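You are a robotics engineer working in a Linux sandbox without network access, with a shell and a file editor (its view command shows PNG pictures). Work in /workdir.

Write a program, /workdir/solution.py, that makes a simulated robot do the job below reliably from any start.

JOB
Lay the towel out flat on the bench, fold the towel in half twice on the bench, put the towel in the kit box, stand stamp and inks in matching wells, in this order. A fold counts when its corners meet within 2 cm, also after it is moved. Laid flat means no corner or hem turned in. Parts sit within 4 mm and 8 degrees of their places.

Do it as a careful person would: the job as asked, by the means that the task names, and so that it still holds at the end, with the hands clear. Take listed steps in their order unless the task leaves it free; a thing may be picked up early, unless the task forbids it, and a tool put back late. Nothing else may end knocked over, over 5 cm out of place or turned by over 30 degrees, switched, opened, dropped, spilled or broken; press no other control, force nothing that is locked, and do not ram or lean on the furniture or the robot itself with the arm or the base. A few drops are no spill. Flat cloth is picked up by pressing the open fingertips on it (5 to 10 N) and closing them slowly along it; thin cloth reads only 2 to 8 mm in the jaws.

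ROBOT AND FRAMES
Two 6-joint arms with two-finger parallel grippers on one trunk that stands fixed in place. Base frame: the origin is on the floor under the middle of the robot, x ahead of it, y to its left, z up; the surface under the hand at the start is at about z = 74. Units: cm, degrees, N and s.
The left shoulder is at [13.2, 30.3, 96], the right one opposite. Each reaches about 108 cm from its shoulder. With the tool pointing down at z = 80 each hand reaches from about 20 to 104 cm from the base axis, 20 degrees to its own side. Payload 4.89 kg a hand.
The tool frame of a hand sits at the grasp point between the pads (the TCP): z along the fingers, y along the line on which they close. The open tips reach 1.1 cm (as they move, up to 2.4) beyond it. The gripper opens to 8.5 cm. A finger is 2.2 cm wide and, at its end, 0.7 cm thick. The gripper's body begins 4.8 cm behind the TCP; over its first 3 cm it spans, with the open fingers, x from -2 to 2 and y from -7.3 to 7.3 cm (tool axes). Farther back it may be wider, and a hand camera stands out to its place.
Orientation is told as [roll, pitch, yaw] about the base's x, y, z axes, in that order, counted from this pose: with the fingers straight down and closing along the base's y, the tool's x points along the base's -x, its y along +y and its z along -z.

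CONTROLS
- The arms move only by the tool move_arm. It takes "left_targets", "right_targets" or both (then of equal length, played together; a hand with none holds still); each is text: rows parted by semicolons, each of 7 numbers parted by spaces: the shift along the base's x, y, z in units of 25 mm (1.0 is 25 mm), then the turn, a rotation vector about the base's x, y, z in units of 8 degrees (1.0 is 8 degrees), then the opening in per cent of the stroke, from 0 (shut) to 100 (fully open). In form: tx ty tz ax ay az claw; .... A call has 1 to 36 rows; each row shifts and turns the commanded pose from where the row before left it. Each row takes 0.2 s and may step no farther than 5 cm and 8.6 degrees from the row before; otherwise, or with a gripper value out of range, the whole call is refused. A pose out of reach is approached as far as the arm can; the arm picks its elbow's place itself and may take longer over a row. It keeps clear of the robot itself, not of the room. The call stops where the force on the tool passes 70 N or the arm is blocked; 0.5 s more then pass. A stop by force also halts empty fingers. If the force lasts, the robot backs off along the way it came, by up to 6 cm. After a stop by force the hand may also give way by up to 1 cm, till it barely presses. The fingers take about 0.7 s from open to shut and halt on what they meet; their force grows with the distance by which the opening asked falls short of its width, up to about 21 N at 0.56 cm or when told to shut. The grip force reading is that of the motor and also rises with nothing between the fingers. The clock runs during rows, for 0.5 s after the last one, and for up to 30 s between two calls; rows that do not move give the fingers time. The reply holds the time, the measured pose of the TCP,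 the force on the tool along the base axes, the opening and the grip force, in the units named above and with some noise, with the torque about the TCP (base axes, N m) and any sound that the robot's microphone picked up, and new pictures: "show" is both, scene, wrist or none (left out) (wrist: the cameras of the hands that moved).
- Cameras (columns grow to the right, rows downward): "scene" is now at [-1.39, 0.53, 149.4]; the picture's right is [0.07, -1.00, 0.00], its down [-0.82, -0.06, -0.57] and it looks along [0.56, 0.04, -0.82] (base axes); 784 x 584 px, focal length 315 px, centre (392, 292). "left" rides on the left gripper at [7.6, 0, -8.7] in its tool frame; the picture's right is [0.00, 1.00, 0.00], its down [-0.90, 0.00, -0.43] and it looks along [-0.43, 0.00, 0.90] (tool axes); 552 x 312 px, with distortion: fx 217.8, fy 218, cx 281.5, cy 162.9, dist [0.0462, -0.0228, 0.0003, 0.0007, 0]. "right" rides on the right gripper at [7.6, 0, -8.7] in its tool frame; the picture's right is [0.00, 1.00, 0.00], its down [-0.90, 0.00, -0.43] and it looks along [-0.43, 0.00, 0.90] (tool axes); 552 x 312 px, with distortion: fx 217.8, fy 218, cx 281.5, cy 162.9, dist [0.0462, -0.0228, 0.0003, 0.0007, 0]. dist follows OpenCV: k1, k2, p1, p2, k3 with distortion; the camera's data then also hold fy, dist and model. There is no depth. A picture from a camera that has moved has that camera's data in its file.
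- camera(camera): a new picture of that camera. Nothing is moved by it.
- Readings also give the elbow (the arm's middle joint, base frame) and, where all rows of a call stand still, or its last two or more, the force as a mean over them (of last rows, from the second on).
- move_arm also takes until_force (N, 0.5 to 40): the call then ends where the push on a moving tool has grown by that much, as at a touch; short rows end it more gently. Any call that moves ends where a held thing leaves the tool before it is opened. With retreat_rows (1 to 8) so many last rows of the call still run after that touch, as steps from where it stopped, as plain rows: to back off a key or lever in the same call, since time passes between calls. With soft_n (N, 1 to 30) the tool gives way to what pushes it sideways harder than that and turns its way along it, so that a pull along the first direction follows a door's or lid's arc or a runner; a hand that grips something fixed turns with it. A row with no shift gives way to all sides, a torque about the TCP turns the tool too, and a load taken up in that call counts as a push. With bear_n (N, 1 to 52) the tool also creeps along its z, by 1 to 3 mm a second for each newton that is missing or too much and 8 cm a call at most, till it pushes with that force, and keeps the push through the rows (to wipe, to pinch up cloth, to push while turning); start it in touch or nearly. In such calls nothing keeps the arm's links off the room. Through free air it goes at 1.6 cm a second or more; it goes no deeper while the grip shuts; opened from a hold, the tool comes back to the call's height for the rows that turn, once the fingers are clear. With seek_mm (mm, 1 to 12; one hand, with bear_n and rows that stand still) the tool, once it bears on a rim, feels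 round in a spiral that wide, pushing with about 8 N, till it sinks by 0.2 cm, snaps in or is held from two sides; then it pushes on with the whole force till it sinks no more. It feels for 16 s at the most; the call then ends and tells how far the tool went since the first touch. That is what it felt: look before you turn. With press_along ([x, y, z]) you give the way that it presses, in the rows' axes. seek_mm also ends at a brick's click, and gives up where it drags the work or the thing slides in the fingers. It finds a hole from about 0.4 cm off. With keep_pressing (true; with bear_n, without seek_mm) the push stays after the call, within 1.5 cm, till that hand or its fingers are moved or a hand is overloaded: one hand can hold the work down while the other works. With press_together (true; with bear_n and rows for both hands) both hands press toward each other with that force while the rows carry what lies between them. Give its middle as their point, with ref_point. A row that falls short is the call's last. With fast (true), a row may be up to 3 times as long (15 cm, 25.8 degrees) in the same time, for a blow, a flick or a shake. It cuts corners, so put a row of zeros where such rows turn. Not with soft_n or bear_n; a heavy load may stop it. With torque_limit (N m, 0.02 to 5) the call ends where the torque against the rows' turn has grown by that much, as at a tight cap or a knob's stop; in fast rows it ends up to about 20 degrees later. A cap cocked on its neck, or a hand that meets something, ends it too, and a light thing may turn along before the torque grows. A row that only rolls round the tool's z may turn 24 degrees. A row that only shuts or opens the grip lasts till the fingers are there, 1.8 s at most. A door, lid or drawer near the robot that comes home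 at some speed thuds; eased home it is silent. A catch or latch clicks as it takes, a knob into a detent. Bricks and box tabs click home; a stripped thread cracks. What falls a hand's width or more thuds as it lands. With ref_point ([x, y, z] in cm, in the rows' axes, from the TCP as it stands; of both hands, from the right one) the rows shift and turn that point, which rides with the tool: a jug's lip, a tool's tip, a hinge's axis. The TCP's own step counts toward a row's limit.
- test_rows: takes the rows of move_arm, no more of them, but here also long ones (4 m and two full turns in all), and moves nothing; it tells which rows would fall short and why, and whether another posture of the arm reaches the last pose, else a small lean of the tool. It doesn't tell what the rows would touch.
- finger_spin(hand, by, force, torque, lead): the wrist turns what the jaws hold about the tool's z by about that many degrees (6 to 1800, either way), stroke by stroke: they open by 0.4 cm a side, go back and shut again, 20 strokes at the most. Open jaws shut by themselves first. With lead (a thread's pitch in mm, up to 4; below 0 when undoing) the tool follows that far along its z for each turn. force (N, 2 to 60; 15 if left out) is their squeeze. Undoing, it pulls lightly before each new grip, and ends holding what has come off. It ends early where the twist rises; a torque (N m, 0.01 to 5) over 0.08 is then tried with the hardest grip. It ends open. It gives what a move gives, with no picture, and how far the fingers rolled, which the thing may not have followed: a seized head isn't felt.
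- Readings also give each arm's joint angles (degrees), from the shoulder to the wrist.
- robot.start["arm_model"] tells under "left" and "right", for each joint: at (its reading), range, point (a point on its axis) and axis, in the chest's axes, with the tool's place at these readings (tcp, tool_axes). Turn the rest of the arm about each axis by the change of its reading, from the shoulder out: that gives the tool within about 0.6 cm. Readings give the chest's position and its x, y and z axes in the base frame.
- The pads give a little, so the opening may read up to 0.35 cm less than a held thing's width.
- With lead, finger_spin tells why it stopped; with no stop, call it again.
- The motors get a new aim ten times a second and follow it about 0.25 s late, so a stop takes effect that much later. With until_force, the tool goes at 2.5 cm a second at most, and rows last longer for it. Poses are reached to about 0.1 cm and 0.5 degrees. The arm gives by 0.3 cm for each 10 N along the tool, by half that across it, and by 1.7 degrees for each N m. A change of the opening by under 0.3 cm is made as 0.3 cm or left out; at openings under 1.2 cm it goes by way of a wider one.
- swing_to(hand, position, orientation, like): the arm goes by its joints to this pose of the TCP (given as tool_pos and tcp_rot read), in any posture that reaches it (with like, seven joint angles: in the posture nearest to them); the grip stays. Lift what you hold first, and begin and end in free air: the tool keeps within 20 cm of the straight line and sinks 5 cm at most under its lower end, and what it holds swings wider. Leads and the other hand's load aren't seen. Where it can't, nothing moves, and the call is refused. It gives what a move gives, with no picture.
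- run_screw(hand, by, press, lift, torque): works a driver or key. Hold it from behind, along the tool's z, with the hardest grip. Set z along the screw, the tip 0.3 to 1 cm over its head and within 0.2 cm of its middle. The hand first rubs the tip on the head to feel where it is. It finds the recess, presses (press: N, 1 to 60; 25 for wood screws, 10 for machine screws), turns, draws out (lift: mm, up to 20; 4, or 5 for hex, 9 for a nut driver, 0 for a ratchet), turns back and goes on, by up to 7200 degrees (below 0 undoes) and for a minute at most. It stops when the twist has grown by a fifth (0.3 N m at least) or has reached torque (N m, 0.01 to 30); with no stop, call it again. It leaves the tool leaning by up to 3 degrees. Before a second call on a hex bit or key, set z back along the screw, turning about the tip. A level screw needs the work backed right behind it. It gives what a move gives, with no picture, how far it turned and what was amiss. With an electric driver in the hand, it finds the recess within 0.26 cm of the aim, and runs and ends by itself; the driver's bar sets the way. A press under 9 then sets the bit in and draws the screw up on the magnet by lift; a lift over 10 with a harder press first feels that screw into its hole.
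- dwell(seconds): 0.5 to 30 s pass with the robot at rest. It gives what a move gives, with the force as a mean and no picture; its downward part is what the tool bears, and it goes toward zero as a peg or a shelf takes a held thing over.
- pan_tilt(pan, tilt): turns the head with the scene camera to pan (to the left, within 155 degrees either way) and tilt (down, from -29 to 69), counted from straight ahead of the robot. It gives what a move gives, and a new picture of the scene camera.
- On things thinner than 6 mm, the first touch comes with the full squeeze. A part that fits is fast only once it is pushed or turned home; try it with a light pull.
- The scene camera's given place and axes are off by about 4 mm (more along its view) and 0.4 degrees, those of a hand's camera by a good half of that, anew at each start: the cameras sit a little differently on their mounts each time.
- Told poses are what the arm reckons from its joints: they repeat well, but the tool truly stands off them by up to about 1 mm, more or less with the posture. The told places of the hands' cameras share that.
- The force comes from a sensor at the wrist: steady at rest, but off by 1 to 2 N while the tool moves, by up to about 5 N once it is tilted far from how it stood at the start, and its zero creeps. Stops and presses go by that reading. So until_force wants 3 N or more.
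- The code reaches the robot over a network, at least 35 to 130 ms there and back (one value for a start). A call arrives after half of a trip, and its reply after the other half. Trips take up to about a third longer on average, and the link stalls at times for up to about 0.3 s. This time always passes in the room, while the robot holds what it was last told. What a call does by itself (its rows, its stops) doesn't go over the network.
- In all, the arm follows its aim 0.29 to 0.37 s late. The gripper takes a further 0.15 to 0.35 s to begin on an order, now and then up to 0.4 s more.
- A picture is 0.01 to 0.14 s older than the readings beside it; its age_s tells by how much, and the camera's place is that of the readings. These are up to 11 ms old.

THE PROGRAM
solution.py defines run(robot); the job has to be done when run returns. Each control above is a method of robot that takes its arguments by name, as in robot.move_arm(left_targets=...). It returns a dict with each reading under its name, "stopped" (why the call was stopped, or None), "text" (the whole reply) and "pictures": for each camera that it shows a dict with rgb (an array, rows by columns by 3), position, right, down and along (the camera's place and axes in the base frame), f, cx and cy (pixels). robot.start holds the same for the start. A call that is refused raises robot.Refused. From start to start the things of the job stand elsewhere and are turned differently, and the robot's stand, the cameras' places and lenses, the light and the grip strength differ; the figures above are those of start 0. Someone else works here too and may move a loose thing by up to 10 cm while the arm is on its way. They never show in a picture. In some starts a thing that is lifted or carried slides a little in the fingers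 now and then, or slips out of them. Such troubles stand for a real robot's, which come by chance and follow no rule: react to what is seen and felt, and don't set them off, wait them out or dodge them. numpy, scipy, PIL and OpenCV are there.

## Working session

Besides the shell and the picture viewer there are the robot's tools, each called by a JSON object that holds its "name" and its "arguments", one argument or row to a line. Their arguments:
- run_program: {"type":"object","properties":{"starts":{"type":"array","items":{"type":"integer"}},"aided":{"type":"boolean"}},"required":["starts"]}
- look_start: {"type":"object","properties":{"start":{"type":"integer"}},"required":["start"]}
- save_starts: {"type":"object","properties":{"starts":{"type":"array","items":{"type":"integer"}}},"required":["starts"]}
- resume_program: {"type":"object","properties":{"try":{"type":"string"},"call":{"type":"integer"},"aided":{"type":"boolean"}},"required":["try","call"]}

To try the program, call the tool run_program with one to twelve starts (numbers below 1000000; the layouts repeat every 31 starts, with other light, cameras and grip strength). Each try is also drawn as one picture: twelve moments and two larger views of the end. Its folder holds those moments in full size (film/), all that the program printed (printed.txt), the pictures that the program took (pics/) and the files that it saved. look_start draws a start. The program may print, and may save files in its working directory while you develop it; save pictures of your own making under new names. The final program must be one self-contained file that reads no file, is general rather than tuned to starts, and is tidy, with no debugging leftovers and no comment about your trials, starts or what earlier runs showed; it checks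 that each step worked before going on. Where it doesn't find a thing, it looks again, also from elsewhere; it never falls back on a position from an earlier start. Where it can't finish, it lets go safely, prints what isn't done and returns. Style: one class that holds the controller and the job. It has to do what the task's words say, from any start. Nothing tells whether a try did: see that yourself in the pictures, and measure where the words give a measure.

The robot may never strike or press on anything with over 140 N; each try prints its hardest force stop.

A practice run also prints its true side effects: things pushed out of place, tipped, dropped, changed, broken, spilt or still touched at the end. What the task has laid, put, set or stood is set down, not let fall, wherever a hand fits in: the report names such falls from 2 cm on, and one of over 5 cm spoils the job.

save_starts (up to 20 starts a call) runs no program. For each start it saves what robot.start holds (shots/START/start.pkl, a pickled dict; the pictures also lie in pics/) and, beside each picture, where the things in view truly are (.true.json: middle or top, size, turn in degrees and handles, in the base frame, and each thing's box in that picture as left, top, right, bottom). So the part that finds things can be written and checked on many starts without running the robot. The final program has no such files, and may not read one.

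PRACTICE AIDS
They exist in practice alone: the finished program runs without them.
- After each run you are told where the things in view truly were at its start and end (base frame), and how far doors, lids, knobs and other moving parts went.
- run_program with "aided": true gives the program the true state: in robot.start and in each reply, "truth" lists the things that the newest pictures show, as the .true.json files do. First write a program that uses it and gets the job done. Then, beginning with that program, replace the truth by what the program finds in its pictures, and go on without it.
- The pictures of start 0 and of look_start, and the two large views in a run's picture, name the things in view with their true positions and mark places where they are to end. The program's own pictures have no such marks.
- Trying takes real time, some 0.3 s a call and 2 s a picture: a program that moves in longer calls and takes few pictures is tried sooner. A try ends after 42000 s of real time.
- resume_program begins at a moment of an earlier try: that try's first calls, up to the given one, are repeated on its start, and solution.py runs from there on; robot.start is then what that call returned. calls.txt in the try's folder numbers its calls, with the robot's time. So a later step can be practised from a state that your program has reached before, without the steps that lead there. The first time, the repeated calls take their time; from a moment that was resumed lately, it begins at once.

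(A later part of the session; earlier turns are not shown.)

```bash
cd /workdir; bash dev/k.sh 143 "VAR|DRAG|K f2|K bx.(pin|see)|K f1.see|LIFTED|REGRIP|SWEPT|ERR|FLAT" | awk '{k=$1" "$2; if(k=="K f2.pin"&&last==k)next; last=k; print}' | cut -c1-150
```

```text
== 108
VAR 3
FLAT 124 280
K f1.see 153 [[0.1,-0.6,0.8],[-0.0,0.2,0.1]] | 0.6/1.0 | top 1.3 w 8.53 8.53
DRAG 3 8 2.0/1.8/1.9(0.9,3) 2.0/2.3/2.0(1.8,4) 1.9/1.9/1.9(1.4,3) 2.0/2.3/2.0(0.8,3)
DRAG 10 2 1.9/1.4/1.5(-0.2,9) 2.0/2.1/2.0(2.0,12) 1.8/1.7/1.8(3.0,9) 1.9/1.7/1.6(2.1,9)
DRAG 10 8 1.8/1.5/1.5(2.8,10) 1.8/1.7/1.5(3.1,10) 1.8/1.5/1.5(3.5,12) 1.8/1.6/1.4(2.3,11)
K f2.start 179 len -0.4 0.1 -0.1 -0.3 out -0.1 0.0 -0.0 -0.0 at 23.5 16.1 z 1.2 0.4 1.0 1.2 | 46.9/46.9 | top 1.3 w 8.53 8.53
LIFTED 187 left 0.29 0.29 0.41
K f2.pin 187 len -0.4 0.1 -0.1 -0.5 out 0.3 0.3 -0.3 -0.1 at 20.9 15.7 z 1.2 0.4 1.0 1.2 | 41.8/41.8 | top 6.6 w 0.29 0.41
REGRIP 194 0.49
K f2.pin 194 len -1.2 -0.5 0.5 -0.0 out 0.9 0.8 -0.8 -0.5 at 20.4 16.2 z 1.2 0.4 1.0 1.1 | 40.7/40.7 | top 3.5 w 0.49 0.41
K f2.hang 196 len -1.0 0.2 -0.2 -1.8 out 0.7 0.0 -0.0 2.1 at 21.9 16.1 | 2.9/3.4 | top 25.8 w 0.35 0.41
K f2.see 201 len -0.6 0.2 -0.2 -1.4 out 0.8 -0.1 0.0 1.4 at 21.3 17.0 z 0.0 0.1 1.4 1.5 | 2.2/2.6 | top 2.4 w 8.53 4.99
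SWEPT 213 left 0.43 0.75
K bx.pin 213 len -0.6 0.2 -0.2 -1.3 out 0.8 -0.1 0.1 1.5 at 18.2 16.0 z 0.0 0.1 1.5 1.5 | 2.2/2.6 | top 5.0 w 0.43 0.72
K bx.see 222 len -0.1 0.1 -0.1 -2.8 out 0.3 0.2 -0.2 3.2 at 19.0 14.1 z 0.5 0.6 2.0 1.5 | 4.3/4.3 | top 2.7 w 5.05 8.53
ERR 222 the towel hangs over the wall of the box
== 120
VAR 1
ERR late
== 156
VAR 1
ERR late
== 182
VAR 2
FLAT 102 219
K f1.see 131 [[0.3,0.4,1.1],[-0.0,0.9,0.0]] | 0.9/1.2 | top 1.4 w 8.52 8.52
DRAG 10 20 1.9/1.5/1.4(3.2,9) 2.0/2.2/2.0(3.0,10) 1.7/1.4/1.3(2.4,11) 1.7/1.6/1.3(3.5,10)
DRAG 6 4 1.8/1.6/1.5(2.1,6) 1.8/1.6/1.5(1.0,4) 1.8/1.6/1.6(2.6,6) 1.9/1.9/1.9(1.9,6)
DRAG 3 2 1.8/1.7/1.8(1.1,4) 1.8/1.8/1.8(0.7,3) 1.9/1.8/1.9(0.9,3) 1.9/2.0/2.0(1.9,3)
K f2.start 157 len 0.4 -0.4 0.4 -0.1 out 0.1 -0.0 0.0 -0.4 at 23.4 16.4 z 0.0 0.0 0.0 1.0 | 47.5/47.5 | top 1.3 w 8.52 8.52
LIFTED 165 right 0.53 0.24 0.36
K f2.pin 165 len 0.3 -0.2 0.2 -0.4 out 0.1 -0.3 0.3 0.0 at 21.0 16.0 z 0.1 0.0 0.0 1.0 | 42.4/42.4 | top 6.4 w 0.36 0.24
REGRIP 172 0.36
K f2.pin 172 len -0.1 -0.5 0.5 0.0 out 0.5 -0.0 0.0 -0.4 at 20.4 16.8 z 0.1 0.0 0.0 0.9 | 41.1/41.1 | top 3.5 w 0.36 0.36
K f2.hang 174 len -0.4 0.0 0.0 -0.9 out 0.7 -0.6 0.6 0.5 at 21.5 17.1 | 3.0/3.1 | top 29.1 w 0.36 0.36
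K f2.see 182 len -0.9 -0.2 0.2 -0.2 out 0.7 -0.7 0.7 0.4 at 20.2 18.4 z 0.0 0.1 0.0 1.3 | 1.5/1.6 | top 2.7 w 8.52 5.04
SWEPT 194 left 1.15 0.6
K bx.pin 194 len -0.8 -0.3 0.3 -0.4 out 0.8 -0.6 0.6 0.4 at 17.8 17.4 z 0.1 0.1 0.0 1.4 | 1.5/1.7 | top 4.8 w 1.15 0.36
K bx.see 205 len -1.0 -0.8 0.8 -0.2 out 2.3 1.9 -1.9 -1.6 at 18.3 16.9 z 2.0 1.8 0.8 2.0 | 4.6/4.8 | top 2.9 w 8.52 4.97
== 187
VAR 0
FLAT 165 333
K f1.see 194 [[0.6,-0.7,2.1],[0.1,-0.2,0.1]] | 0.9/2.3 | top 2.2 w 8.51 8.51
DRAG 3 2 2.0/2.0/2.0(0.9,3) 2.0/2.0/1.9(0.8,3) 1.9/1.9/1.9(1.2,4) 1.9/1.9/1.8(1.7,4)
DRAG 3 8 1.9/1.9/1.9(1.2,3) 1.9/1.9/1.8(1.0,4) 2.0/2.0/1.9(1.7,4) 1.9/1.9/1.8(1.2,3)
DRAG 10 2 1.9/1.7/1.6(2.3,8) 2.0/2.0/1.9(1.6,11) 1.8/1.6/1.5(3.0,9) 1.8/1.6/1.5(3.0,10)
K f2.start 220 len 0.1 -0.1 0.1 -0.4 out -0.1 -0.0 0.0 -0.5 at 23.5 16.0 z 0.1 0.0 0.0 1.9 | 47.1/47.1 | top 2.0 w 8.51 8.51
LIFTED 228 right 0.25 0.25 0.36
K f2.pin 228 len -0.2 -0.4 0.4 -0.6 out 0.2 0.2 -0.2 -0.2 at 20.9 15.6 z 0.1 0.0 0.0 1.7 | 42.0/42.0 | top 7.0 w 0.36 0.25
REGRIP 235 0.36
K f2.pin 235 len -0.0 -0.2 0.2 -0.8 out -0.1 -0.1 0.1 -0.0 at 20.6 16.0 z 0.1 0.0 0.0 1.7 | 41.5/41.5 | top 4.0 w 0.36 0.36
K f2.hang 237 len -1.2 -1.2 1.2 -0.6 out 1.4 0.5 -0.5 -0.7 at 20.6 17.7 | 4.8/4.9 | top 26.4 w 0.36 0.36
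K f2.see 242 len -1.2 -1.2 1.2 0.1 out 1.2 0.8 -0.8 -0.7 at 20.0 18.8 z 0.3 0.7 0.0 2.1 | 3.1/3.1 | top 2.3 w 8.51 5.04
SWEPT 254 right 0.44 0.4
K bx.pin 254 len -1.1 -1.1 1.1 0.0 out 1.4 0.9 -0.9 -0.7 at 18.1 16.3 z 0.4 0.8 0.0 2.1 | 3.2/3.2 | top 5.1 w 0.4 0.44
K bx.see 264 len -0.7 -0.7 0.7 -1.4 out 1.1 0.8 -0.8 -0.4 at 19.0 14.6 z 0.9 1.2 0.8 3.3 | 2.4/3.3 | top 3.4 w 8.47 5.0
== 201
VAR 0
FLAT 115 230
K f1.see 144 [[0.2,-1.0,1.2],[0.2,-0.5,0.7]] | 1.0/1.6 | top 1.3 w 8.48 8.48
DRAG 3 2 2.0/2.0/2.0(1.3,3) 2.0/2.0/2.0(1.5,3) 2.0/2.0/2.0(2.0,4) 2.0/2.0/1.9(1.6,4)
DRAG 3 8 1.9/1.9/1.9(0.9,3) 1.9/2.0/1.9(0.8,4) 1.9/1.9/1.9(1.7,2) 1.9/1.9/1.9(1.2,4)
DRAG 10 2 1.9/1.7/1.7(2.8,10) 2.0/2.0/1.9(0.6,11) 1.7/1.7/1.6(3.3,11) 1.9/1.6/1.5(3.4,10)
K f2.start 170 len -0.6 0.3 -0.3 0.1 out -0.4 -0.2 0.2 0.1 at 23.7 16.0 z 1.2 0.0 0.0 0.7 | 47.8/47.8 | top 1.3 w 8.52 8.52
LIFTED 178 left 0.36 0.36 0.4
K f2.pin 178 len -0.6 0.4 -0.4 -0.1 out -0.3 -0.1 0.1 0.1 at 20.7 16.3 z 1.2 0.0 0.0 0.6 | 41.8/41.8 | top 6.9 w 0.36 0.4
K f2.hang 180 len -1.7 0.1 -0.1 -1.0 out 0.9 0.1 -0.1 1.0 at 22.9 15.8 | 1.8/2.3 | top 25.2 w 0.36 0.4
K f2.see 185 len -1.1 0.1 -0.1 -0.8 out 1.1 0.1 -0.1 1.1 at 22.6 15.8 z 0.0 0.1 0.3 0.8 | 1.6/1.7 | top 3.1 w 8.52 5.01
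SWEPT 197 left 0.52 1.0
K bx.pin 197 len -1.1 0.1 -0.1 -0.9 out 1.0 0.1 -0.1 1.1 at 18.2 16.3 z 0.0 0.2 0.3 0.9 | 1.6/1.6 | top 5.0 w 0.52 0.72
K bx.see 206 len 0.8 0.1 -0.1 -1.7 out -1.9 0.1 -0.1 2.6 at 19.0 13.7 z 0.5 0.6 0.7 0.8 | 5.2/5.2 | top 3.8 w 5.01 8.52
ERR 206 the towel hangs over the wall of the box
== 204
VAR 1
ERR late
== 208
VAR 2
ERR late
== 215
VAR 3
ERR late
== 217
VAR 0
FLAT 76 163
K f1.see 108 [[0.0,-0.2,0.3],[-0.2,-0.1,0.2]] | 0.2/0.4 | top 1.1 w 8.51 8.51
DRAG 25 2 1.6/1.2/1.1(6.2,22) 1.8/1.7/1.7(5.9,23) 1.4/1.2/1.2(5.2,25) 1.3/0.8/0.8(8.2,23)
DRAG 25 8 1.3/1.1/1.1(7.4,24) 1.3/0.7/0.7(6.5,24) 1.2/0.7/0.6(6.2,25) 1.2/0.7/0.6(7.7,26)
DRAG 10 20 1.5/1.2/1.1(2.9,10) 1.4/1.0/0.9(2.8,11) 1.6/1.4/1.3(3.2,10) 1.7/1.5/1.4(3.9,11)
K f2.start 133 len 0.2 0.1 -0.1 -0.3 out 0.3 0.0 -0.0 -0.0 at 23.6 16.1 z 0.6 0.4 0.6 0.9 | 47.4/47.4 | top 1.0 w 8.47 8.51
LIFTED 141 right 0.64 0.64 0.59
K f2.pin 141 len -0.0 -0.1 0.1 -0.2 out 0.7 0.4 -0.4 -0.4 at 21.1 15.4 z 0.6 0.4 0.6 0.8 | 42.3/42.3 | top 6.7 w 0.59 0.64
REGRIP 148 0.53
K f2.pin 148 len 0.0 0.0 -0.0 -0.2 out 0.7 0.4 -0.4 -0.4 at 20.8 15.7 z 0.6 0.4 0.6 0.8 | 41.6/41.6 | top 3.7 w 0.59 0.53
K f2.hang 150 len -0.3 0.0 0.0 -0.9 out 0.6 -0.1 0.1 0.8 at 21.1 17.9 | 2.2/2.2 | top 29.8 w 0.4 0.53
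K f2.see 155 len -0.7 -0.1 0.1 -0.4 out 0.4 -0.2 0.2 0.0 at 18.9 20.1 z 0.0 0.0 0.9 1.2 | 0.8/1.3 | top 1.7 w 8.47 4.99
SWEPT 168 right 0.55 0.84
K bx.pin 168 len -0.8 -0.1 0.1 -0.4 out 0.5 -0.2 0.2 0.1 at 17.7 17.2 z 0.0 0.0 0.9 1.2 | 1.0/1.4 | top 4.9 w 0.4 0.55
K bx.see 179 len -0.9 -0.6 0.6 -0.8 out 2.2 1.7 -1.7 -1.2 at 19.3 16.3 z 0.5 0.5 1.5 1.8 | 4.2/4.3 | top 2.5 w 8.47 5.04
== 223
VAR 2
FLAT 120 244
K f1.see 149 [[0.2,-1.0,1.1],[0.0,-0.1,0.4]] | 1.0/1.5 | top 1.2 w 8.52 8.52
DRAG 10 2 1.9/1.7/1.7(3.0,9) 1.9/1.9/1.9(2.4,9) 1.7/1.6/1.5(2.6,10) 1.7/1.5/1.5(3.3,10)
DRAG 10 8 1.7/1.5/1.4(3.0,11) 1.7/1.4/1.4(2.9,12) 1.7/1.5/1.4(2.6,10) 1.7/1.3/1.3(3.6,10)
DRAG 25 2 1.6/1.2/1.1(7.5,26) 1.7/1.4/1.3(6.4,23) 1.4/1.0/0.8(5.9,22) 1.4/0.9/0.8(7.1,24)
K f2.start 175 len -0.2 -0.3 0.3 -0.7 out -0.1 -0.1 0.1 -0.1 at 23.6 16.3 z 0.4 0.0 0.0 1.2 | 47.4/47.4 | top 1.3 w 8.52 8.52
LIFTED 183 right 0.64 0.28 0.24
K f2.pin 183 len -0.3 -0.4 0.4 -0.7 out 0.3 0.3 -0.3 -0.5 at 21.2 15.9 z 0.4 0.0 0.0 1.2 | 42.5/42.5 | top 6.8 w 0.24 0.28
REGRIP 190 0.2
K f2.pin 190 len -0.0 -0.1 0.1 -1.2 out 0.1 0.1 -0.1 0.0 at 20.9 16.1 z 0.4 0.0 0.0 1.1 | 41.9/41.9 | top 3.8 w 0.24 0.2
K f2.hang 192 len -2.9 -0.6 0.6 -3.1 out 3.4 1.5 -1.5 4.2 at 24.6 11.3 | 11.4/11.7 | top 25.2 w 0.24 0.2
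K f2.see 199 len -5.9 -0.9 0.9 -2.1 out 5.6 0.6 -0.6 5.6 at 24.0 9.3 z 0.1 0.5 0.0 0.7 | 9.4/9.4 | top 3.7 w 8.52 5.0
ERR 199 truly bad
== 224
VAR 3
FLAT 96 202
K f1.see 127 [[-0.3,0.0,0.8],[-0.2,0.2,0.1]] | 0.3/0.9 | top 0.9 w 8.52 8.52
DRAG 25 8 1.7/1.1/1.2(8.2,25) 1.9/1.9/1.9(6.1,25) 1.4/1.0/0.9(4.7,24) 1.3/0.7/0.6(7.9,25)
DRAG 10 20 1.5/1.4/1.3(3.4,11) 1.4/0.8/0.7(3.1,8) 1.7/1.6/1.5(2.6,11) 1.7/1.4/1.4(2.6,10)
DRAG 6 4 1.7/1.8/1.7(3.0,7) 1.7/1.4/1.4(2.5,7) 1.8/1.8/1.8(1.6,4) 1.8/1.7/1.6(1.5,6)
K f2.start 153 len -0.0 -0.0 0.0 -0.1 out -0.1 -0.3 0.3 0.6 at 23.6 16.1 z 0.6 0.0 0.0 0.1 | 47.2/47.2 | top 0.7 w 8.52 8.52
LIFTED 161 left 0.27 0.27 0.36
K f2.pin 161 len -0.1 -0.0 0.0 -0.5 out -0.3 -0.6 0.6 1.3 at 21.1 15.3 z 0.4 0.0 0.0 0.0 | 42.3/42.3 | top 6.7 w 0.27 0.36
REGRIP 168 0.32
K f2.pin 168 len -0.3 -0.0 0.0 -0.6 out -0.3 -0.6 0.6 1.3 at 21.2 15.4 z 0.4 0.0 0.0 0.0 | 42.4/42.4 | top 3.7 w 0.32 0.36
K f2.hang 170 len -2.2 -0.2 0.2 -1.7 out 1.5 0.1 -0.1 1.9 at 22.7 15.8 | 3.9/4.6 | top 26.0 w 0.27 0.36
K f2.see 175 len -2.0 -0.4 0.4 -0.9 out 1.7 0.1 -0.1 0.9 at 21.6 17.3 z 0.0 0.1 0.4 0.1 | 3.0/3.0 | top 2.7 w 8.48 5.03
SWEPT 187 left 0.88 0.83
K bx.pin 187 len -2.0 -0.3 0.3 -0.9 out 1.7 0.1 -0.1 1.1 at 19.0 16.5 z 0.0 0.1 0.4 0.0 | 3.0/3.0 | top 4.7 w 0.88 0.8
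K bx.see 197 len -0.4 -0.3 0.3 -1.4 out 0.7 0.8 -0.8 1.2 at 20.2 15.3 z 0.5 0.8 1.1 0.8 | 2.6/2.6 | top 2.4 w 8.52 5.03
```

```bash
cd /workdir; python3 - <<'E'
import glob,re
last=None
for r in range(91,135):
    ds=sorted(glob.glob('runs/%03d_start*'%r))
    if not ds: continue
    s=open(ds[0]+'/solution.py').read()
    m=re.search(r'    def pinch_ruck.*?(?=\n    def )',s,re.S)
    code=re.sub(r'""".*?"""','',m.group(0),flags=re.S) if m else ''
    code=re.sub(r'\s+',' ',code).replace('self.','').replace('BENCH_Z','Z')
    out=[]
    for d in ds:
        try: L=open(d+'/log.txt').read().split('\n')
        except: continue
        for l in L:
            if 'f2.hang' in l: out.append('   '+d[14:]+re.sub(r'\s+',' ',l[16:150]))
    if out:
        print(r, code[35:420] if code!=last else 'same'); last=code; print('\n'.join(out))
E
```

```text
91 across = leftward(way) first, second = sorted(HANDS, key=lambda hand: poses[hand][:2] @ across) opening[second] = 8.0 for more in (0.6, 1.0, 1.4): pinch_ridge({first: shifted(poses[first], -0.3 * across)}, way, RIDGE_OPENING + more) lift([first], 3.0, step=1.0) if width(first) > FOURFOLD: break go({hand: [shifted(pose(hand), z=Z + RUCK_LIFT)] for hand in HANDS}, step=1.0) go({second
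   25r 2.1 1.0 -1.0 -2.1 t -0.2 -1.7 1.4 0.5 at 18.7 15.3 | 5.7/6.9 | top 27.7 w 0.45 0.49
92 same
   25r -0.8 -0.3 1.1 0.0 t 0.8 -0.1 -3.4 2.7 at 20.0 18.1 | 6.4/6.5 | top 27.3 w 0.28 0.77
93 same
   25r 0.4 0.4 0.3 -1.0 t 0.8 -0.9 0.7 -0.6 at 19.2 16.7 | 2.9/2.9 | top 27.3 w 0.38 0.38
94 same
   25r 0.3 0.3 0.2 -0.7 t 1.7 -0.9 -0.1 -0.6 at 19.9 17.4 | 3.1/3.1 | top 26.9 w 0.38 0.35
95 same
   25r 0.7 0.2 -1.8 0.9 t 3.7 -1.4 -4.2 1.8 at 22.7 14.7 | 16.0/16.2 | top 25.5 w 1.05 0.38
96 same
   25r 0.3 -0.0 -0.1 -0.2 t 0.5 -0.6 -0.1 0.2 at 21.0 18.5 | 3.4/3.4 | top 26.3 w 0.49 0.38
97 same
   25r -0.8 0.6 0.1 0.1 t 0.4 -0.4 -0.2 0.3 at 20.4 19.0 | 3.3/3.4 | top 26.8 w 0.38 0.38
98 same
   11r -0.4 0.4 -0.1 0.1 t 0.6 -0.3 -0.6 0.3 at 21.0 18.1 | 1.8/1.9 | top 26.3 w 0.46 0.46
99 hem_hand = max(HANDS, key=lambda hand: poses[hand][:2] @ leftward(way)) pinch_ridge(poses, way) for height in RUCK_HEIGHTS[:-1]: go({hand: [shifted(pose, z=Z + height)] for hand, pose in poses.items()}, step=1.2) set_jaws([hem_hand], RUCK_OPENING) go({hem_hand: [shifted(poses[hem_hand], z=Z + RUCK_HEIGHTS[-1])]}, step=1.2) set_jaws([hem_hand], 0.0) 
   11r -0.5 0.5 0.1 -0.1 t 0.9 -0.7 -0.6 0.4 at 20.7 18.4 | 2.3/2.4 | top 26.6 w 0.3 0.42
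101 same
   11len -0.9 0.1 -0.1 -0.4 out 0.1 -0.7 0.7 1.0 at 21.0 15.5 | 2.0/2.1 | top 24.8 w 0.46 0.46
102 same
   25len -3.0 -0.5 0.5 -1.8 out 6.9 -0.7 0.7 6.8 at 22.5 10.0 | 8.7/8.7 | top 25.0 w 0.45 1.05
103 same
   25len -0.5 0.5 -0.5 0.2 out 1.3 -0.2 0.2 0.4 at 19.9 16.7 | 3.2/3.3 | top 25.5 w 0.49 0.49
104 def astray(): return [hand for hand in HANDS if not FOURFOLD < width(hand) < WEDGED] pinch_ridge(poses, way, WIDE_OPENING) for height in (5.0, 2.2): if astray(): go({hand: [shifted(pose, z=Z + height)] for hand, pose in poses.items()}, step=1.2) for height in (1.3, 0.8, 2.0, 0.8): for hand in astray(): set_jaws([hand], 2.4) go({hand: [shifted(poses[hand], z=Z + height)]}) set_jaws([
   62 len -1.9 0.1 -0.1 -0.5 out -0.2 1.2 -1.2 -0.8 at 19.4 18.2 | 6.2/6.3 | top 26.9 w 0.49 0.34
   67 len -0.2 -0.1 0.1 -2.0 out 0.6 -0.8 0.8 1.4 at 21.0 16.2 | 3.4/3.9 | top 25.7 w 0.49 0.35
   70 len -1.8 0.4 -0.4 -0.0 out 4.3 2.6 -2.6 -1.1 at 20.3 16.5 | 6.9/7.0 | top 29.2 w 0.41 0.48
   71len -0.6 -0.4 0.4 -1.3 out -1.6 -1.8 1.8 1.6 at 20.1 18.5 | 5.4/5.4 | top 25.6 w 0.36 0.47
   71 len -1.2 0.6 -0.6 -1.0 out 1.3 0.9 -0.9 -0.9 at 20.3 17.8 | 4.7/4.7 | top 25.8 w 0.5 0.4
   73 len -0.9 -0.4 0.4 0.1 out 3.0 0.1 -0.1 0.0 at 20.6 14.9 | 3.4/3.6 | top 29.3 w 0.41 0.43
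   79 len -2.8 -0.9 0.9 -1.8 out -0.3 -1.4 1.4 2.2 at 21.5 16.7 | 5.9/6.0 | top 25.0 w 0.36 0.48
   87 len -1.4 0.0 0.0 -0.8 out 1.2 0.1 -0.1 0.1 at 21.1 16.6 | 2.5/2.7 | top 25.7 w 0.43 0.39
   88 len -0.7 0.4 -0.4 -0.6 out 1.1 -0.7 0.7 0.7 at 20.1 15.7 | 2.2/2.4 | top 25.8 w 0.44 0.48
   91 len -2.6 -2.1 2.1 -1.5 out 2.0 1.4 -1.4 2.5 at 22.1 13.9 | 4.1/5.8 | top 24.8 w 0.36 0.41
105 for opening in (RIDGE_OPENING, RIDGE_OPENING + 1, RIDGE_OPENING + 2): pinch_ridge({hand: pose for hand, pose in poses.items() if hand not in holding()}, way, opening) if len(holding()) == 2: break for height in (6.0, 3.2): carry({hand: [shifted(pose, z=Z + height)] for hand, pose in poses.items()}, step=1.2) astray = [max(HANDS, key=lambda hand: poses[hand][:2] @ leftward(way))] for
   25len -0.3 0.0 0.0 0.0 out 1.5 1.0 -1.0 -0.7 at 5.3 17.0 | 40.5/40.5 | top 7.0 w 0.32 0.45
107 same
   25len -1.4 0.2 -0.2 0.0 out 2.1 0.2 -0.2 0.3 at 22.1 16.8 | 3.5/3.8 | top 25.0 w 0.32 0.53
   25len -1.4 0.2 -0.2 -0.1 out 2.3 0.2 -0.2 0.2 at 22.2 16.7 | 3.7/3.9 | top 25.1 w 0.32 0.49
108 same
   25len -1.6 0.0 0.0 -1.4 out 4.4 0.4 -0.4 4.4 at 23.4 12.6 | 8.2/8.4 | top 25.1 w 0.24 0.28
109 same
   25en -1.3 0.2 -0.2 -0.0 out 2.1 0.1 -0.1 0.3 at 22.0 17.0 | 3.6/3.8 | top 25.0 w 0.32 0.45
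110 same
   25len -2.0 0.1 -0.1 -0.9 out 4.1 -0.2 0.2 2.1 at 21.3 13.0 | 4.4/4.8 | top 25.3 w 0.35 0.63
113 same
   25len -3.1 0.1 -0.1 -1.8 out 8.7 0.1 -0.1 5.3 at 23.8 9.3 | 10.3/10.8 | top 25.5 w 0.49 1.05
114 same
   25len -1.4 0.2 -0.2 -0.2 out 2.3 1.3 -1.3 -1.1 at 22.1 15.9 | 4.3/4.4 | top 25.6 w 0.35 0.38
115 same
   25len -0.8 1.2 -1.2 -1.0 out 2.2 -0.7 0.7 1.5 at 21.5 15.7 | 4.7/5.2 | top 25.5 w 0.35 0.45
116 same
   25len -1.7 0.0 0.0 -3.1 out 8.1 0.4 -0.4 6.3 at 23.9 11.2 | 9.4/9.5 | top 25.6 w 0.32 1.05
118 same
   25len -1.0 1.5 -1.5 -1.2 out 3.5 -0.1 0.1 0.3 at 22.4 15.6 | 4.7/4.8 | top 25.9 w 0.32 0.32
119 same
   25len -1.2 0.2 -0.2 -1.8 out 2.0 -0.1 0.1 0.8 at 20.3 18.5 | 4.4/4.4 | top 27.6 w 0.21 0.38
120 same
   25len -1.6 0.1 -0.1 -1.8 out 6.7 0.0 -0.0 3.6 at 23.8 12.2 | 7.5/7.7 | top 25.2 w 0.21 0.28
121 same
   25len -1.6 0.1 -0.1 -1.1 out 6.1 -0.6 0.6 4.3 at 23.1 10.5 | 7.2/7.3 | top 25.0 w 0.49 0.24
122 same
   25len -0.2 0.7 -0.7 -0.4 out 1.3 -0.6 0.6 1.1 at 18.2 16.0 | 2.4/2.5 | top 26.3 w 0.35 0.53
123 same
   25len -0.2 0.8 -0.8 -0.9 out 2.2 0.5 -0.5 -0.3 at 16.4 18.1 | 3.7/3.8 | top 26.9 w 0.35 0.45
124 for hand in sorted(HANDS, key=lambda hand: poses[hand][:2] @ leftward(way)): gather({hand: poses[hand]}, WIDE_OPENING, 3.5) rise_off(poses, 3.2) gather(poses, WIDE_OPENING, 2.0) stroke(dict.fromkeys(poses, 0 * way), 0.0, 4, (2, 5, 3)) 
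   25len -0.4 0.7 -0.7 -0.4 out 0.8 -0.5 0.5 0.6 at 18.2 16.1 | 2.8/2.8 | top 25.0 w 0.56 0.66
125 holder, gatherer = ({hand: poses[hand]} for hand in sorted(HANDS, key=lambda hand: poses[hand][:2] @ leftward(way))) gather(holder, 4.2, 0.0) to_height(holder, 4.0) gather(gatherer, WIDE_OPENING, 3.5) to_height(gatherer, 3.2) gather(gatherer, 7.0, 2.0) stroke(dict.fromkeys(gatherer, 0 * way), 0.0, 4, (2, 5, 3)) set_jaws(holder, 3.2) to_height(holder, 0.4) set_jaws(holder, 0.0) 
   25len -0.2 0.2 -0.2 -0.6 out 0.9 0.1 -0.1 0.7 at 18.2 17.0 | 3.7/3.7 | top 25.8 w 0.35 0.38
133 same
   100 len -2.5 -0.5 0.5 0.7 out 1.8 1.3 -1.3 -1.8 at 20.1 15.8 | 4.4/5.4 | top 24.3 w 0.38 0.53
   104 len -0.4 -0.1 0.1 -2.1 out 0.1 -0.3 0.3 0.7 at 18.0 17.8 | 2.1/2.9 | top 28.4 w 0.39 0.53
   106 len -1.3 0.9 -0.9 -0.9 out 0.6 -0.6 0.6 0.7 at 18.5 17.1 | 4.5/4.5 | top 28.8 w 0.4 0.47
   108 len -1.5 0.2 -0.2 -1.5 out 0.1 -1.6 1.6 2.7 at 19.2 15.7 | 4.6/4.9 | top 25.3 w 0.41 0.35
   109 len -0.8 0.6 -0.6 -0.3 out 1.8 1.0 -1.0 1.1 at 18.6 15.9 | 3.1/3.1 | top 24.4 w 1.29 0.35
   120 len -2.4 0.1 -0.1 -1.7 out 1.2 0.3 -0.3 1.4 at 19.6 16.6 | 2.3/3.2 | top 28.7 w 0.52 0.4
   122 len -2.2 -0.5 0.5 -1.5 out 2.6 -0.2 0.2 1.1 at 18.5 17.8 | 2.8/3.6 | top 25.3 w 0.35 0.45
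   94 len -1.1 -0.8 0.8 -2.0 out 1.1 0.1 -0.1 0.3 at 18.8 17.0 | 2.0/2.9 | top 25.2 w 0.47 0.4
   95 len -1.3 -1.1 1.1 0.1 out 1.1 1.0 -1.0 -1.1 at 18.7 18.2 | 3.1/3.4 | top 28.6 w 0.6 0.48
   97 len -0.8 0.1 -0.1 -1.3 out 0.4 -0.6 0.6 0.8 at 18.5 17.5 | 2.8/3.1 | top 28.5 w 0.48 0.43
134 same
   156 len -1.8 -0.5 0.5 -2.0 out 1.5 0.1 -0.1 0.8 at 18.9 16.2 | 1.7/2.9 | top 25.3 w 0.43 0.41
   187 len -0.8 -0.8 0.8 -1.1 out 0.9 0.6 -0.6 0.5 at 18.4 17.4 | 3.5/3.5 | top 25.4 w 0.4 0.36
```

```bash
cd /workdir; cat > dev/v.py <<'E'
LAX=2.5; FLAT_BY=420; BAD=6; HEM_INSET=1.8; HEM_LEAN=0; CREASE_BITES.update({2:3.1,4:3.1})
pics=lambda j:[j.picture(h) for h in HANDS]
def _ridge(j,poses,c):
    if c.layers==1: return KitJob.pinch_ridge(j,poses,c)
    a,b=poses
    j.go({h:[j.shifted(p,z=76.5)] for h,p in poses.items()},opening=OPEN); j.settle(poses); k=C_(j); w=j.toward(c.heading)
    off=[(j.pose(b)[:2]-k[m,:2].mean(0))@w for m in(j.inner,~j.inner)]; w0=j.width(b)
    j.stroke(dict.fromkeys(poses,np.zeros(2)),0.,12,(4,11,4)); w=j.width(b),j.width(a); z=j.pose(b)[2]-74
    j.move({h:[j.shifted(poses[h],z=78)] for h in HANDS},step=1.); j.picture(b); log('>> LIFTED',j.n,b,'open',w0,'off',F_(off),'z %.2f'%z,*w,'>',j.width(b),j.width(a))
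Dev.pinch_ridge=_ridge
def _flight(j,c,b,t):
    L=KitJob.flight(j,c,b,t)
    if c.layers==2 and STAND: L[:,4]=0
    return L
Dev.flight=_flight
def _release(j,op):
    j.ends={h:j.pose(h) for h in HANDS}
    if j.phase!='f2' or not STAND: return KitJob.release_ridge(j,op)
    way=j.toward(j.plan.berth.heading); j.settle(j.ends); j.stroke(dict.fromkeys(HANDS,way),5.,8,(4,4,1)); j.lift(HANDS,5,step=1.5); pics(j); K_(j,'free')
    j.move({h:[j.aside(h,j.pose(h))] for h in HANDS})
Dev.release_ridge=_release
_fa=Dev.fold_across
def _across(j,c):
    c=_fa(j,c); w=j.toward(j.plan.berth.heading); m=sum(j.ends.values())[:2]/2
    return j.changed(c,middle=c.middle+((m-c.middle)@w)*w,heading=j.plan.berth.heading,drop=20.5,depth=23.6)
Dev.fold_across=_across
def _crease(j,poses,c):
    way,op=j.toward(c.heading),5.2; roll=j.roll_over(PAD_THICKNESS,op); a,b=poses
    poses={h:p+[*op/2*way,0,0,*-roll*way] for h,p in poses.items()}
    j.go({h:[j.shifted(p,z=77)] for h,p in poses.items()},opening=op); j.settle(poses); pics(j)
    j.stroke(dict.fromkeys(poses,way),0.,10,(4,9,3),PAD_THICKNESS); pics(j); log('>> SWEPT',j.n,b,j.width(b),j.width(a))
Dev.pinch_crease=_crease
VARS=[('','OPEN,STAND=%s,%s'%(o,s)) for s in(1,0) for o in (5.7,6.1,6.5)]
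E
python3 dev/keys.py 201 94 97 215 217 120 223 224 187 156 182 108 >> dev/v.py && dev/build.sh dev/harness.py dev/gaps.py dev/z.py dev/v.py && cat > tmp/sm.py <<'E'
import sys,os; sys.path[:0]=['.','tmp','dev']
import fake, solution as S, numpy as np
j=fake.fake(7); j.__class__=S.Dev; j.n=0; j.idx=0; j.state['time']=0; exec(S.VARS[int(sys.argv[1])][1],vars(S)); S.log=print
sh=fake.shp(j,j.on_site(-5,0),j.site.left,47.3,17.2); j.shape=sh; j.find_towel=lambda *a:fake.shp(j,j.towel_near,j.toward(j.plan.berth.heading),23.6,17.2)
j.truth={'towel':dict(own_corners=[[*j.on_site(-13,s*23.6),74.1] for s in(1,-1,-1,1)],top_z=75)}; j.inner=np.array([1,1,0,0],bool); j.phase='f1'
j.holding=lambda:[h for h in S.HANDS if j.opening[h]==0]; j.checked=lambda s,*a:s; j.keep=lambda *a:0
c=j.changed(j.second_crease(sh,j.site.angle+90),sense=1); j.box_towel(j.fold_across(c))
E
OMP_NUM_THREADS=1 python3 tmp/sm.py 0 2>&1 | cut -c1-110 | grep -v "K " | tail; tail -1 dev/v.py | cut -c1-100
```

```text
>> PLAN brink [60.8, 24.0, 90.0]>[59,9,0] c3.5 sense 1/1 span 13.2 drop 20.5 [-90,-14,-14,0] [90,0,0,0]
>> LIFTED 0 left open 5.699998000000001 off -0.0 -0.0 z -0.09 0.45 0.45 > 0.45 0.45
>> PLAN wall [59.1, 9.0, -0.0]>[64,-16,0] c0.6 sense 1/1 span 12.8 drop 20.5 [-90,-7,-7,10] [90,0,0,10]
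>> SWEPT 0 left 0.45 0.45
KEYS=[[-0.22, 0.33, 151.11], [-0.96, -0.54, 149.96], [-0.83, 1.59, 150.33], [-0.99, -2.21, 150.33], 
```

```bash
cd /workdir; cat dev/v.py; ls runs | tail -3
```

```text
LAX=2.5; FLAT_BY=420; BAD=6; HEM_INSET=1.8; HEM_LEAN=0; CREASE_BITES.update({2:3.1,4:3.1})
pics=lambda j:[j.picture(h) for h in HANDS]
def _ridge(j,poses,c):
    if c.layers==1: return KitJob.pinch_ridge(j,poses,c)
    a,b=poses
    j.go({h:[j.shifted(p,z=76.5)] for h,p in poses.items()},opening=OPEN); j.settle(poses); k=C_(j); w=j.toward(c.heading)
    off=[(j.pose(b)[:2]-k[m,:2].mean(0))@w for m in(j.inner,~j.inner)]; w0=j.width(b)
    j.stroke(dict.fromkeys(poses,np.zeros(2)),0.,12,(4,11,4)); w=j.width(b),j.width(a); z=j.pose(b)[2]-74
    j.move({h:[j.shifted(poses[h],z=78)] for h in HANDS},step=1.); j.picture(b); log('>> LIFTED',j.n,b,'open',w0,'off',F_(off),'z %.2f'%z,*w,'>',j.width(b),j.width(a))
Dev.pinch_ridge=_ridge
def _flight(j,c,b,t):
    L=KitJob.flight(j,c,b,t)
    if c.layers==2 and STAND: L[:,4]=0
    return L
Dev.flight=_flight
def _release(j,op):
    j.ends={h:j.pose(h) for h in HANDS}
    if j.phase!='f2' or not STAND: return KitJob.release_ridge(j,op)
    way=j.toward(j.plan.berth.heading); j.settle(j.ends); j.stroke(dict.fromkeys(HANDS,way),5.,8,(4,4,1)); j.lift(HANDS,5,step=1.5); pics(j); K_(j,'free')
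    j.move({h:[j.aside(h,j.pose(h))] for h in HANDS})
Dev.release_ridge=_release
_fa=Dev.fold_across
def _across(j,c):
    c=_fa(j,c); w=j.toward(j.plan.berth.heading); m=sum(j.ends.values())[:2]/2
    return j.changed(c,middle=c.middle+((m-c.middle)@w)*w,heading=j.plan.berth.heading,drop=20.5,depth=23.6)
Dev.fold_across=_across
def _crease(j,poses,c):
    way,op=j.toward(c.heading),5.2; roll=j.roll_over(PAD_THICKNESS,op); a,b=poses
    poses={h:p+[*op/2*way,0,0,*-roll*way] for h,p in poses.items()}
    j.go({h:[j.shifted(p,z=77)] for h,p in poses.items()},opening=op); j.settle(poses); pics(j)
    j.stroke(dict.fromkeys(poses,way),0.,10,(4,9,3),PAD_THICKNESS); pics(j); log('>> SWEPT',j.n,b,j.width(b),j.width(a))
Dev.pinch_crease=_crease
VARS=[('','OPEN,STAND=%s,%s'%(o,s)) for s in(1,0) for o in (5.7,6.1,6.5)]
KEYS=[[-0.22, 0.33, 151.11], [-0.96, -0.54, 149.96], [-0.83, 1.59, 150.33], [-0.99, -2.21, 150.33], [-1.4, 0.65, 149.4], [-1.06, 1.16, 149.91], [0.12, 0.57, 151.89], [-1.02, 0.34, 149.86], [-0.78, -0.2, 150.17], [-0.72, 0.23, 150.26], [-0.73, 0.86, 150.2], [-0.24, 0.43, 151.09]]
143_start217
143_start223
143_start224
```

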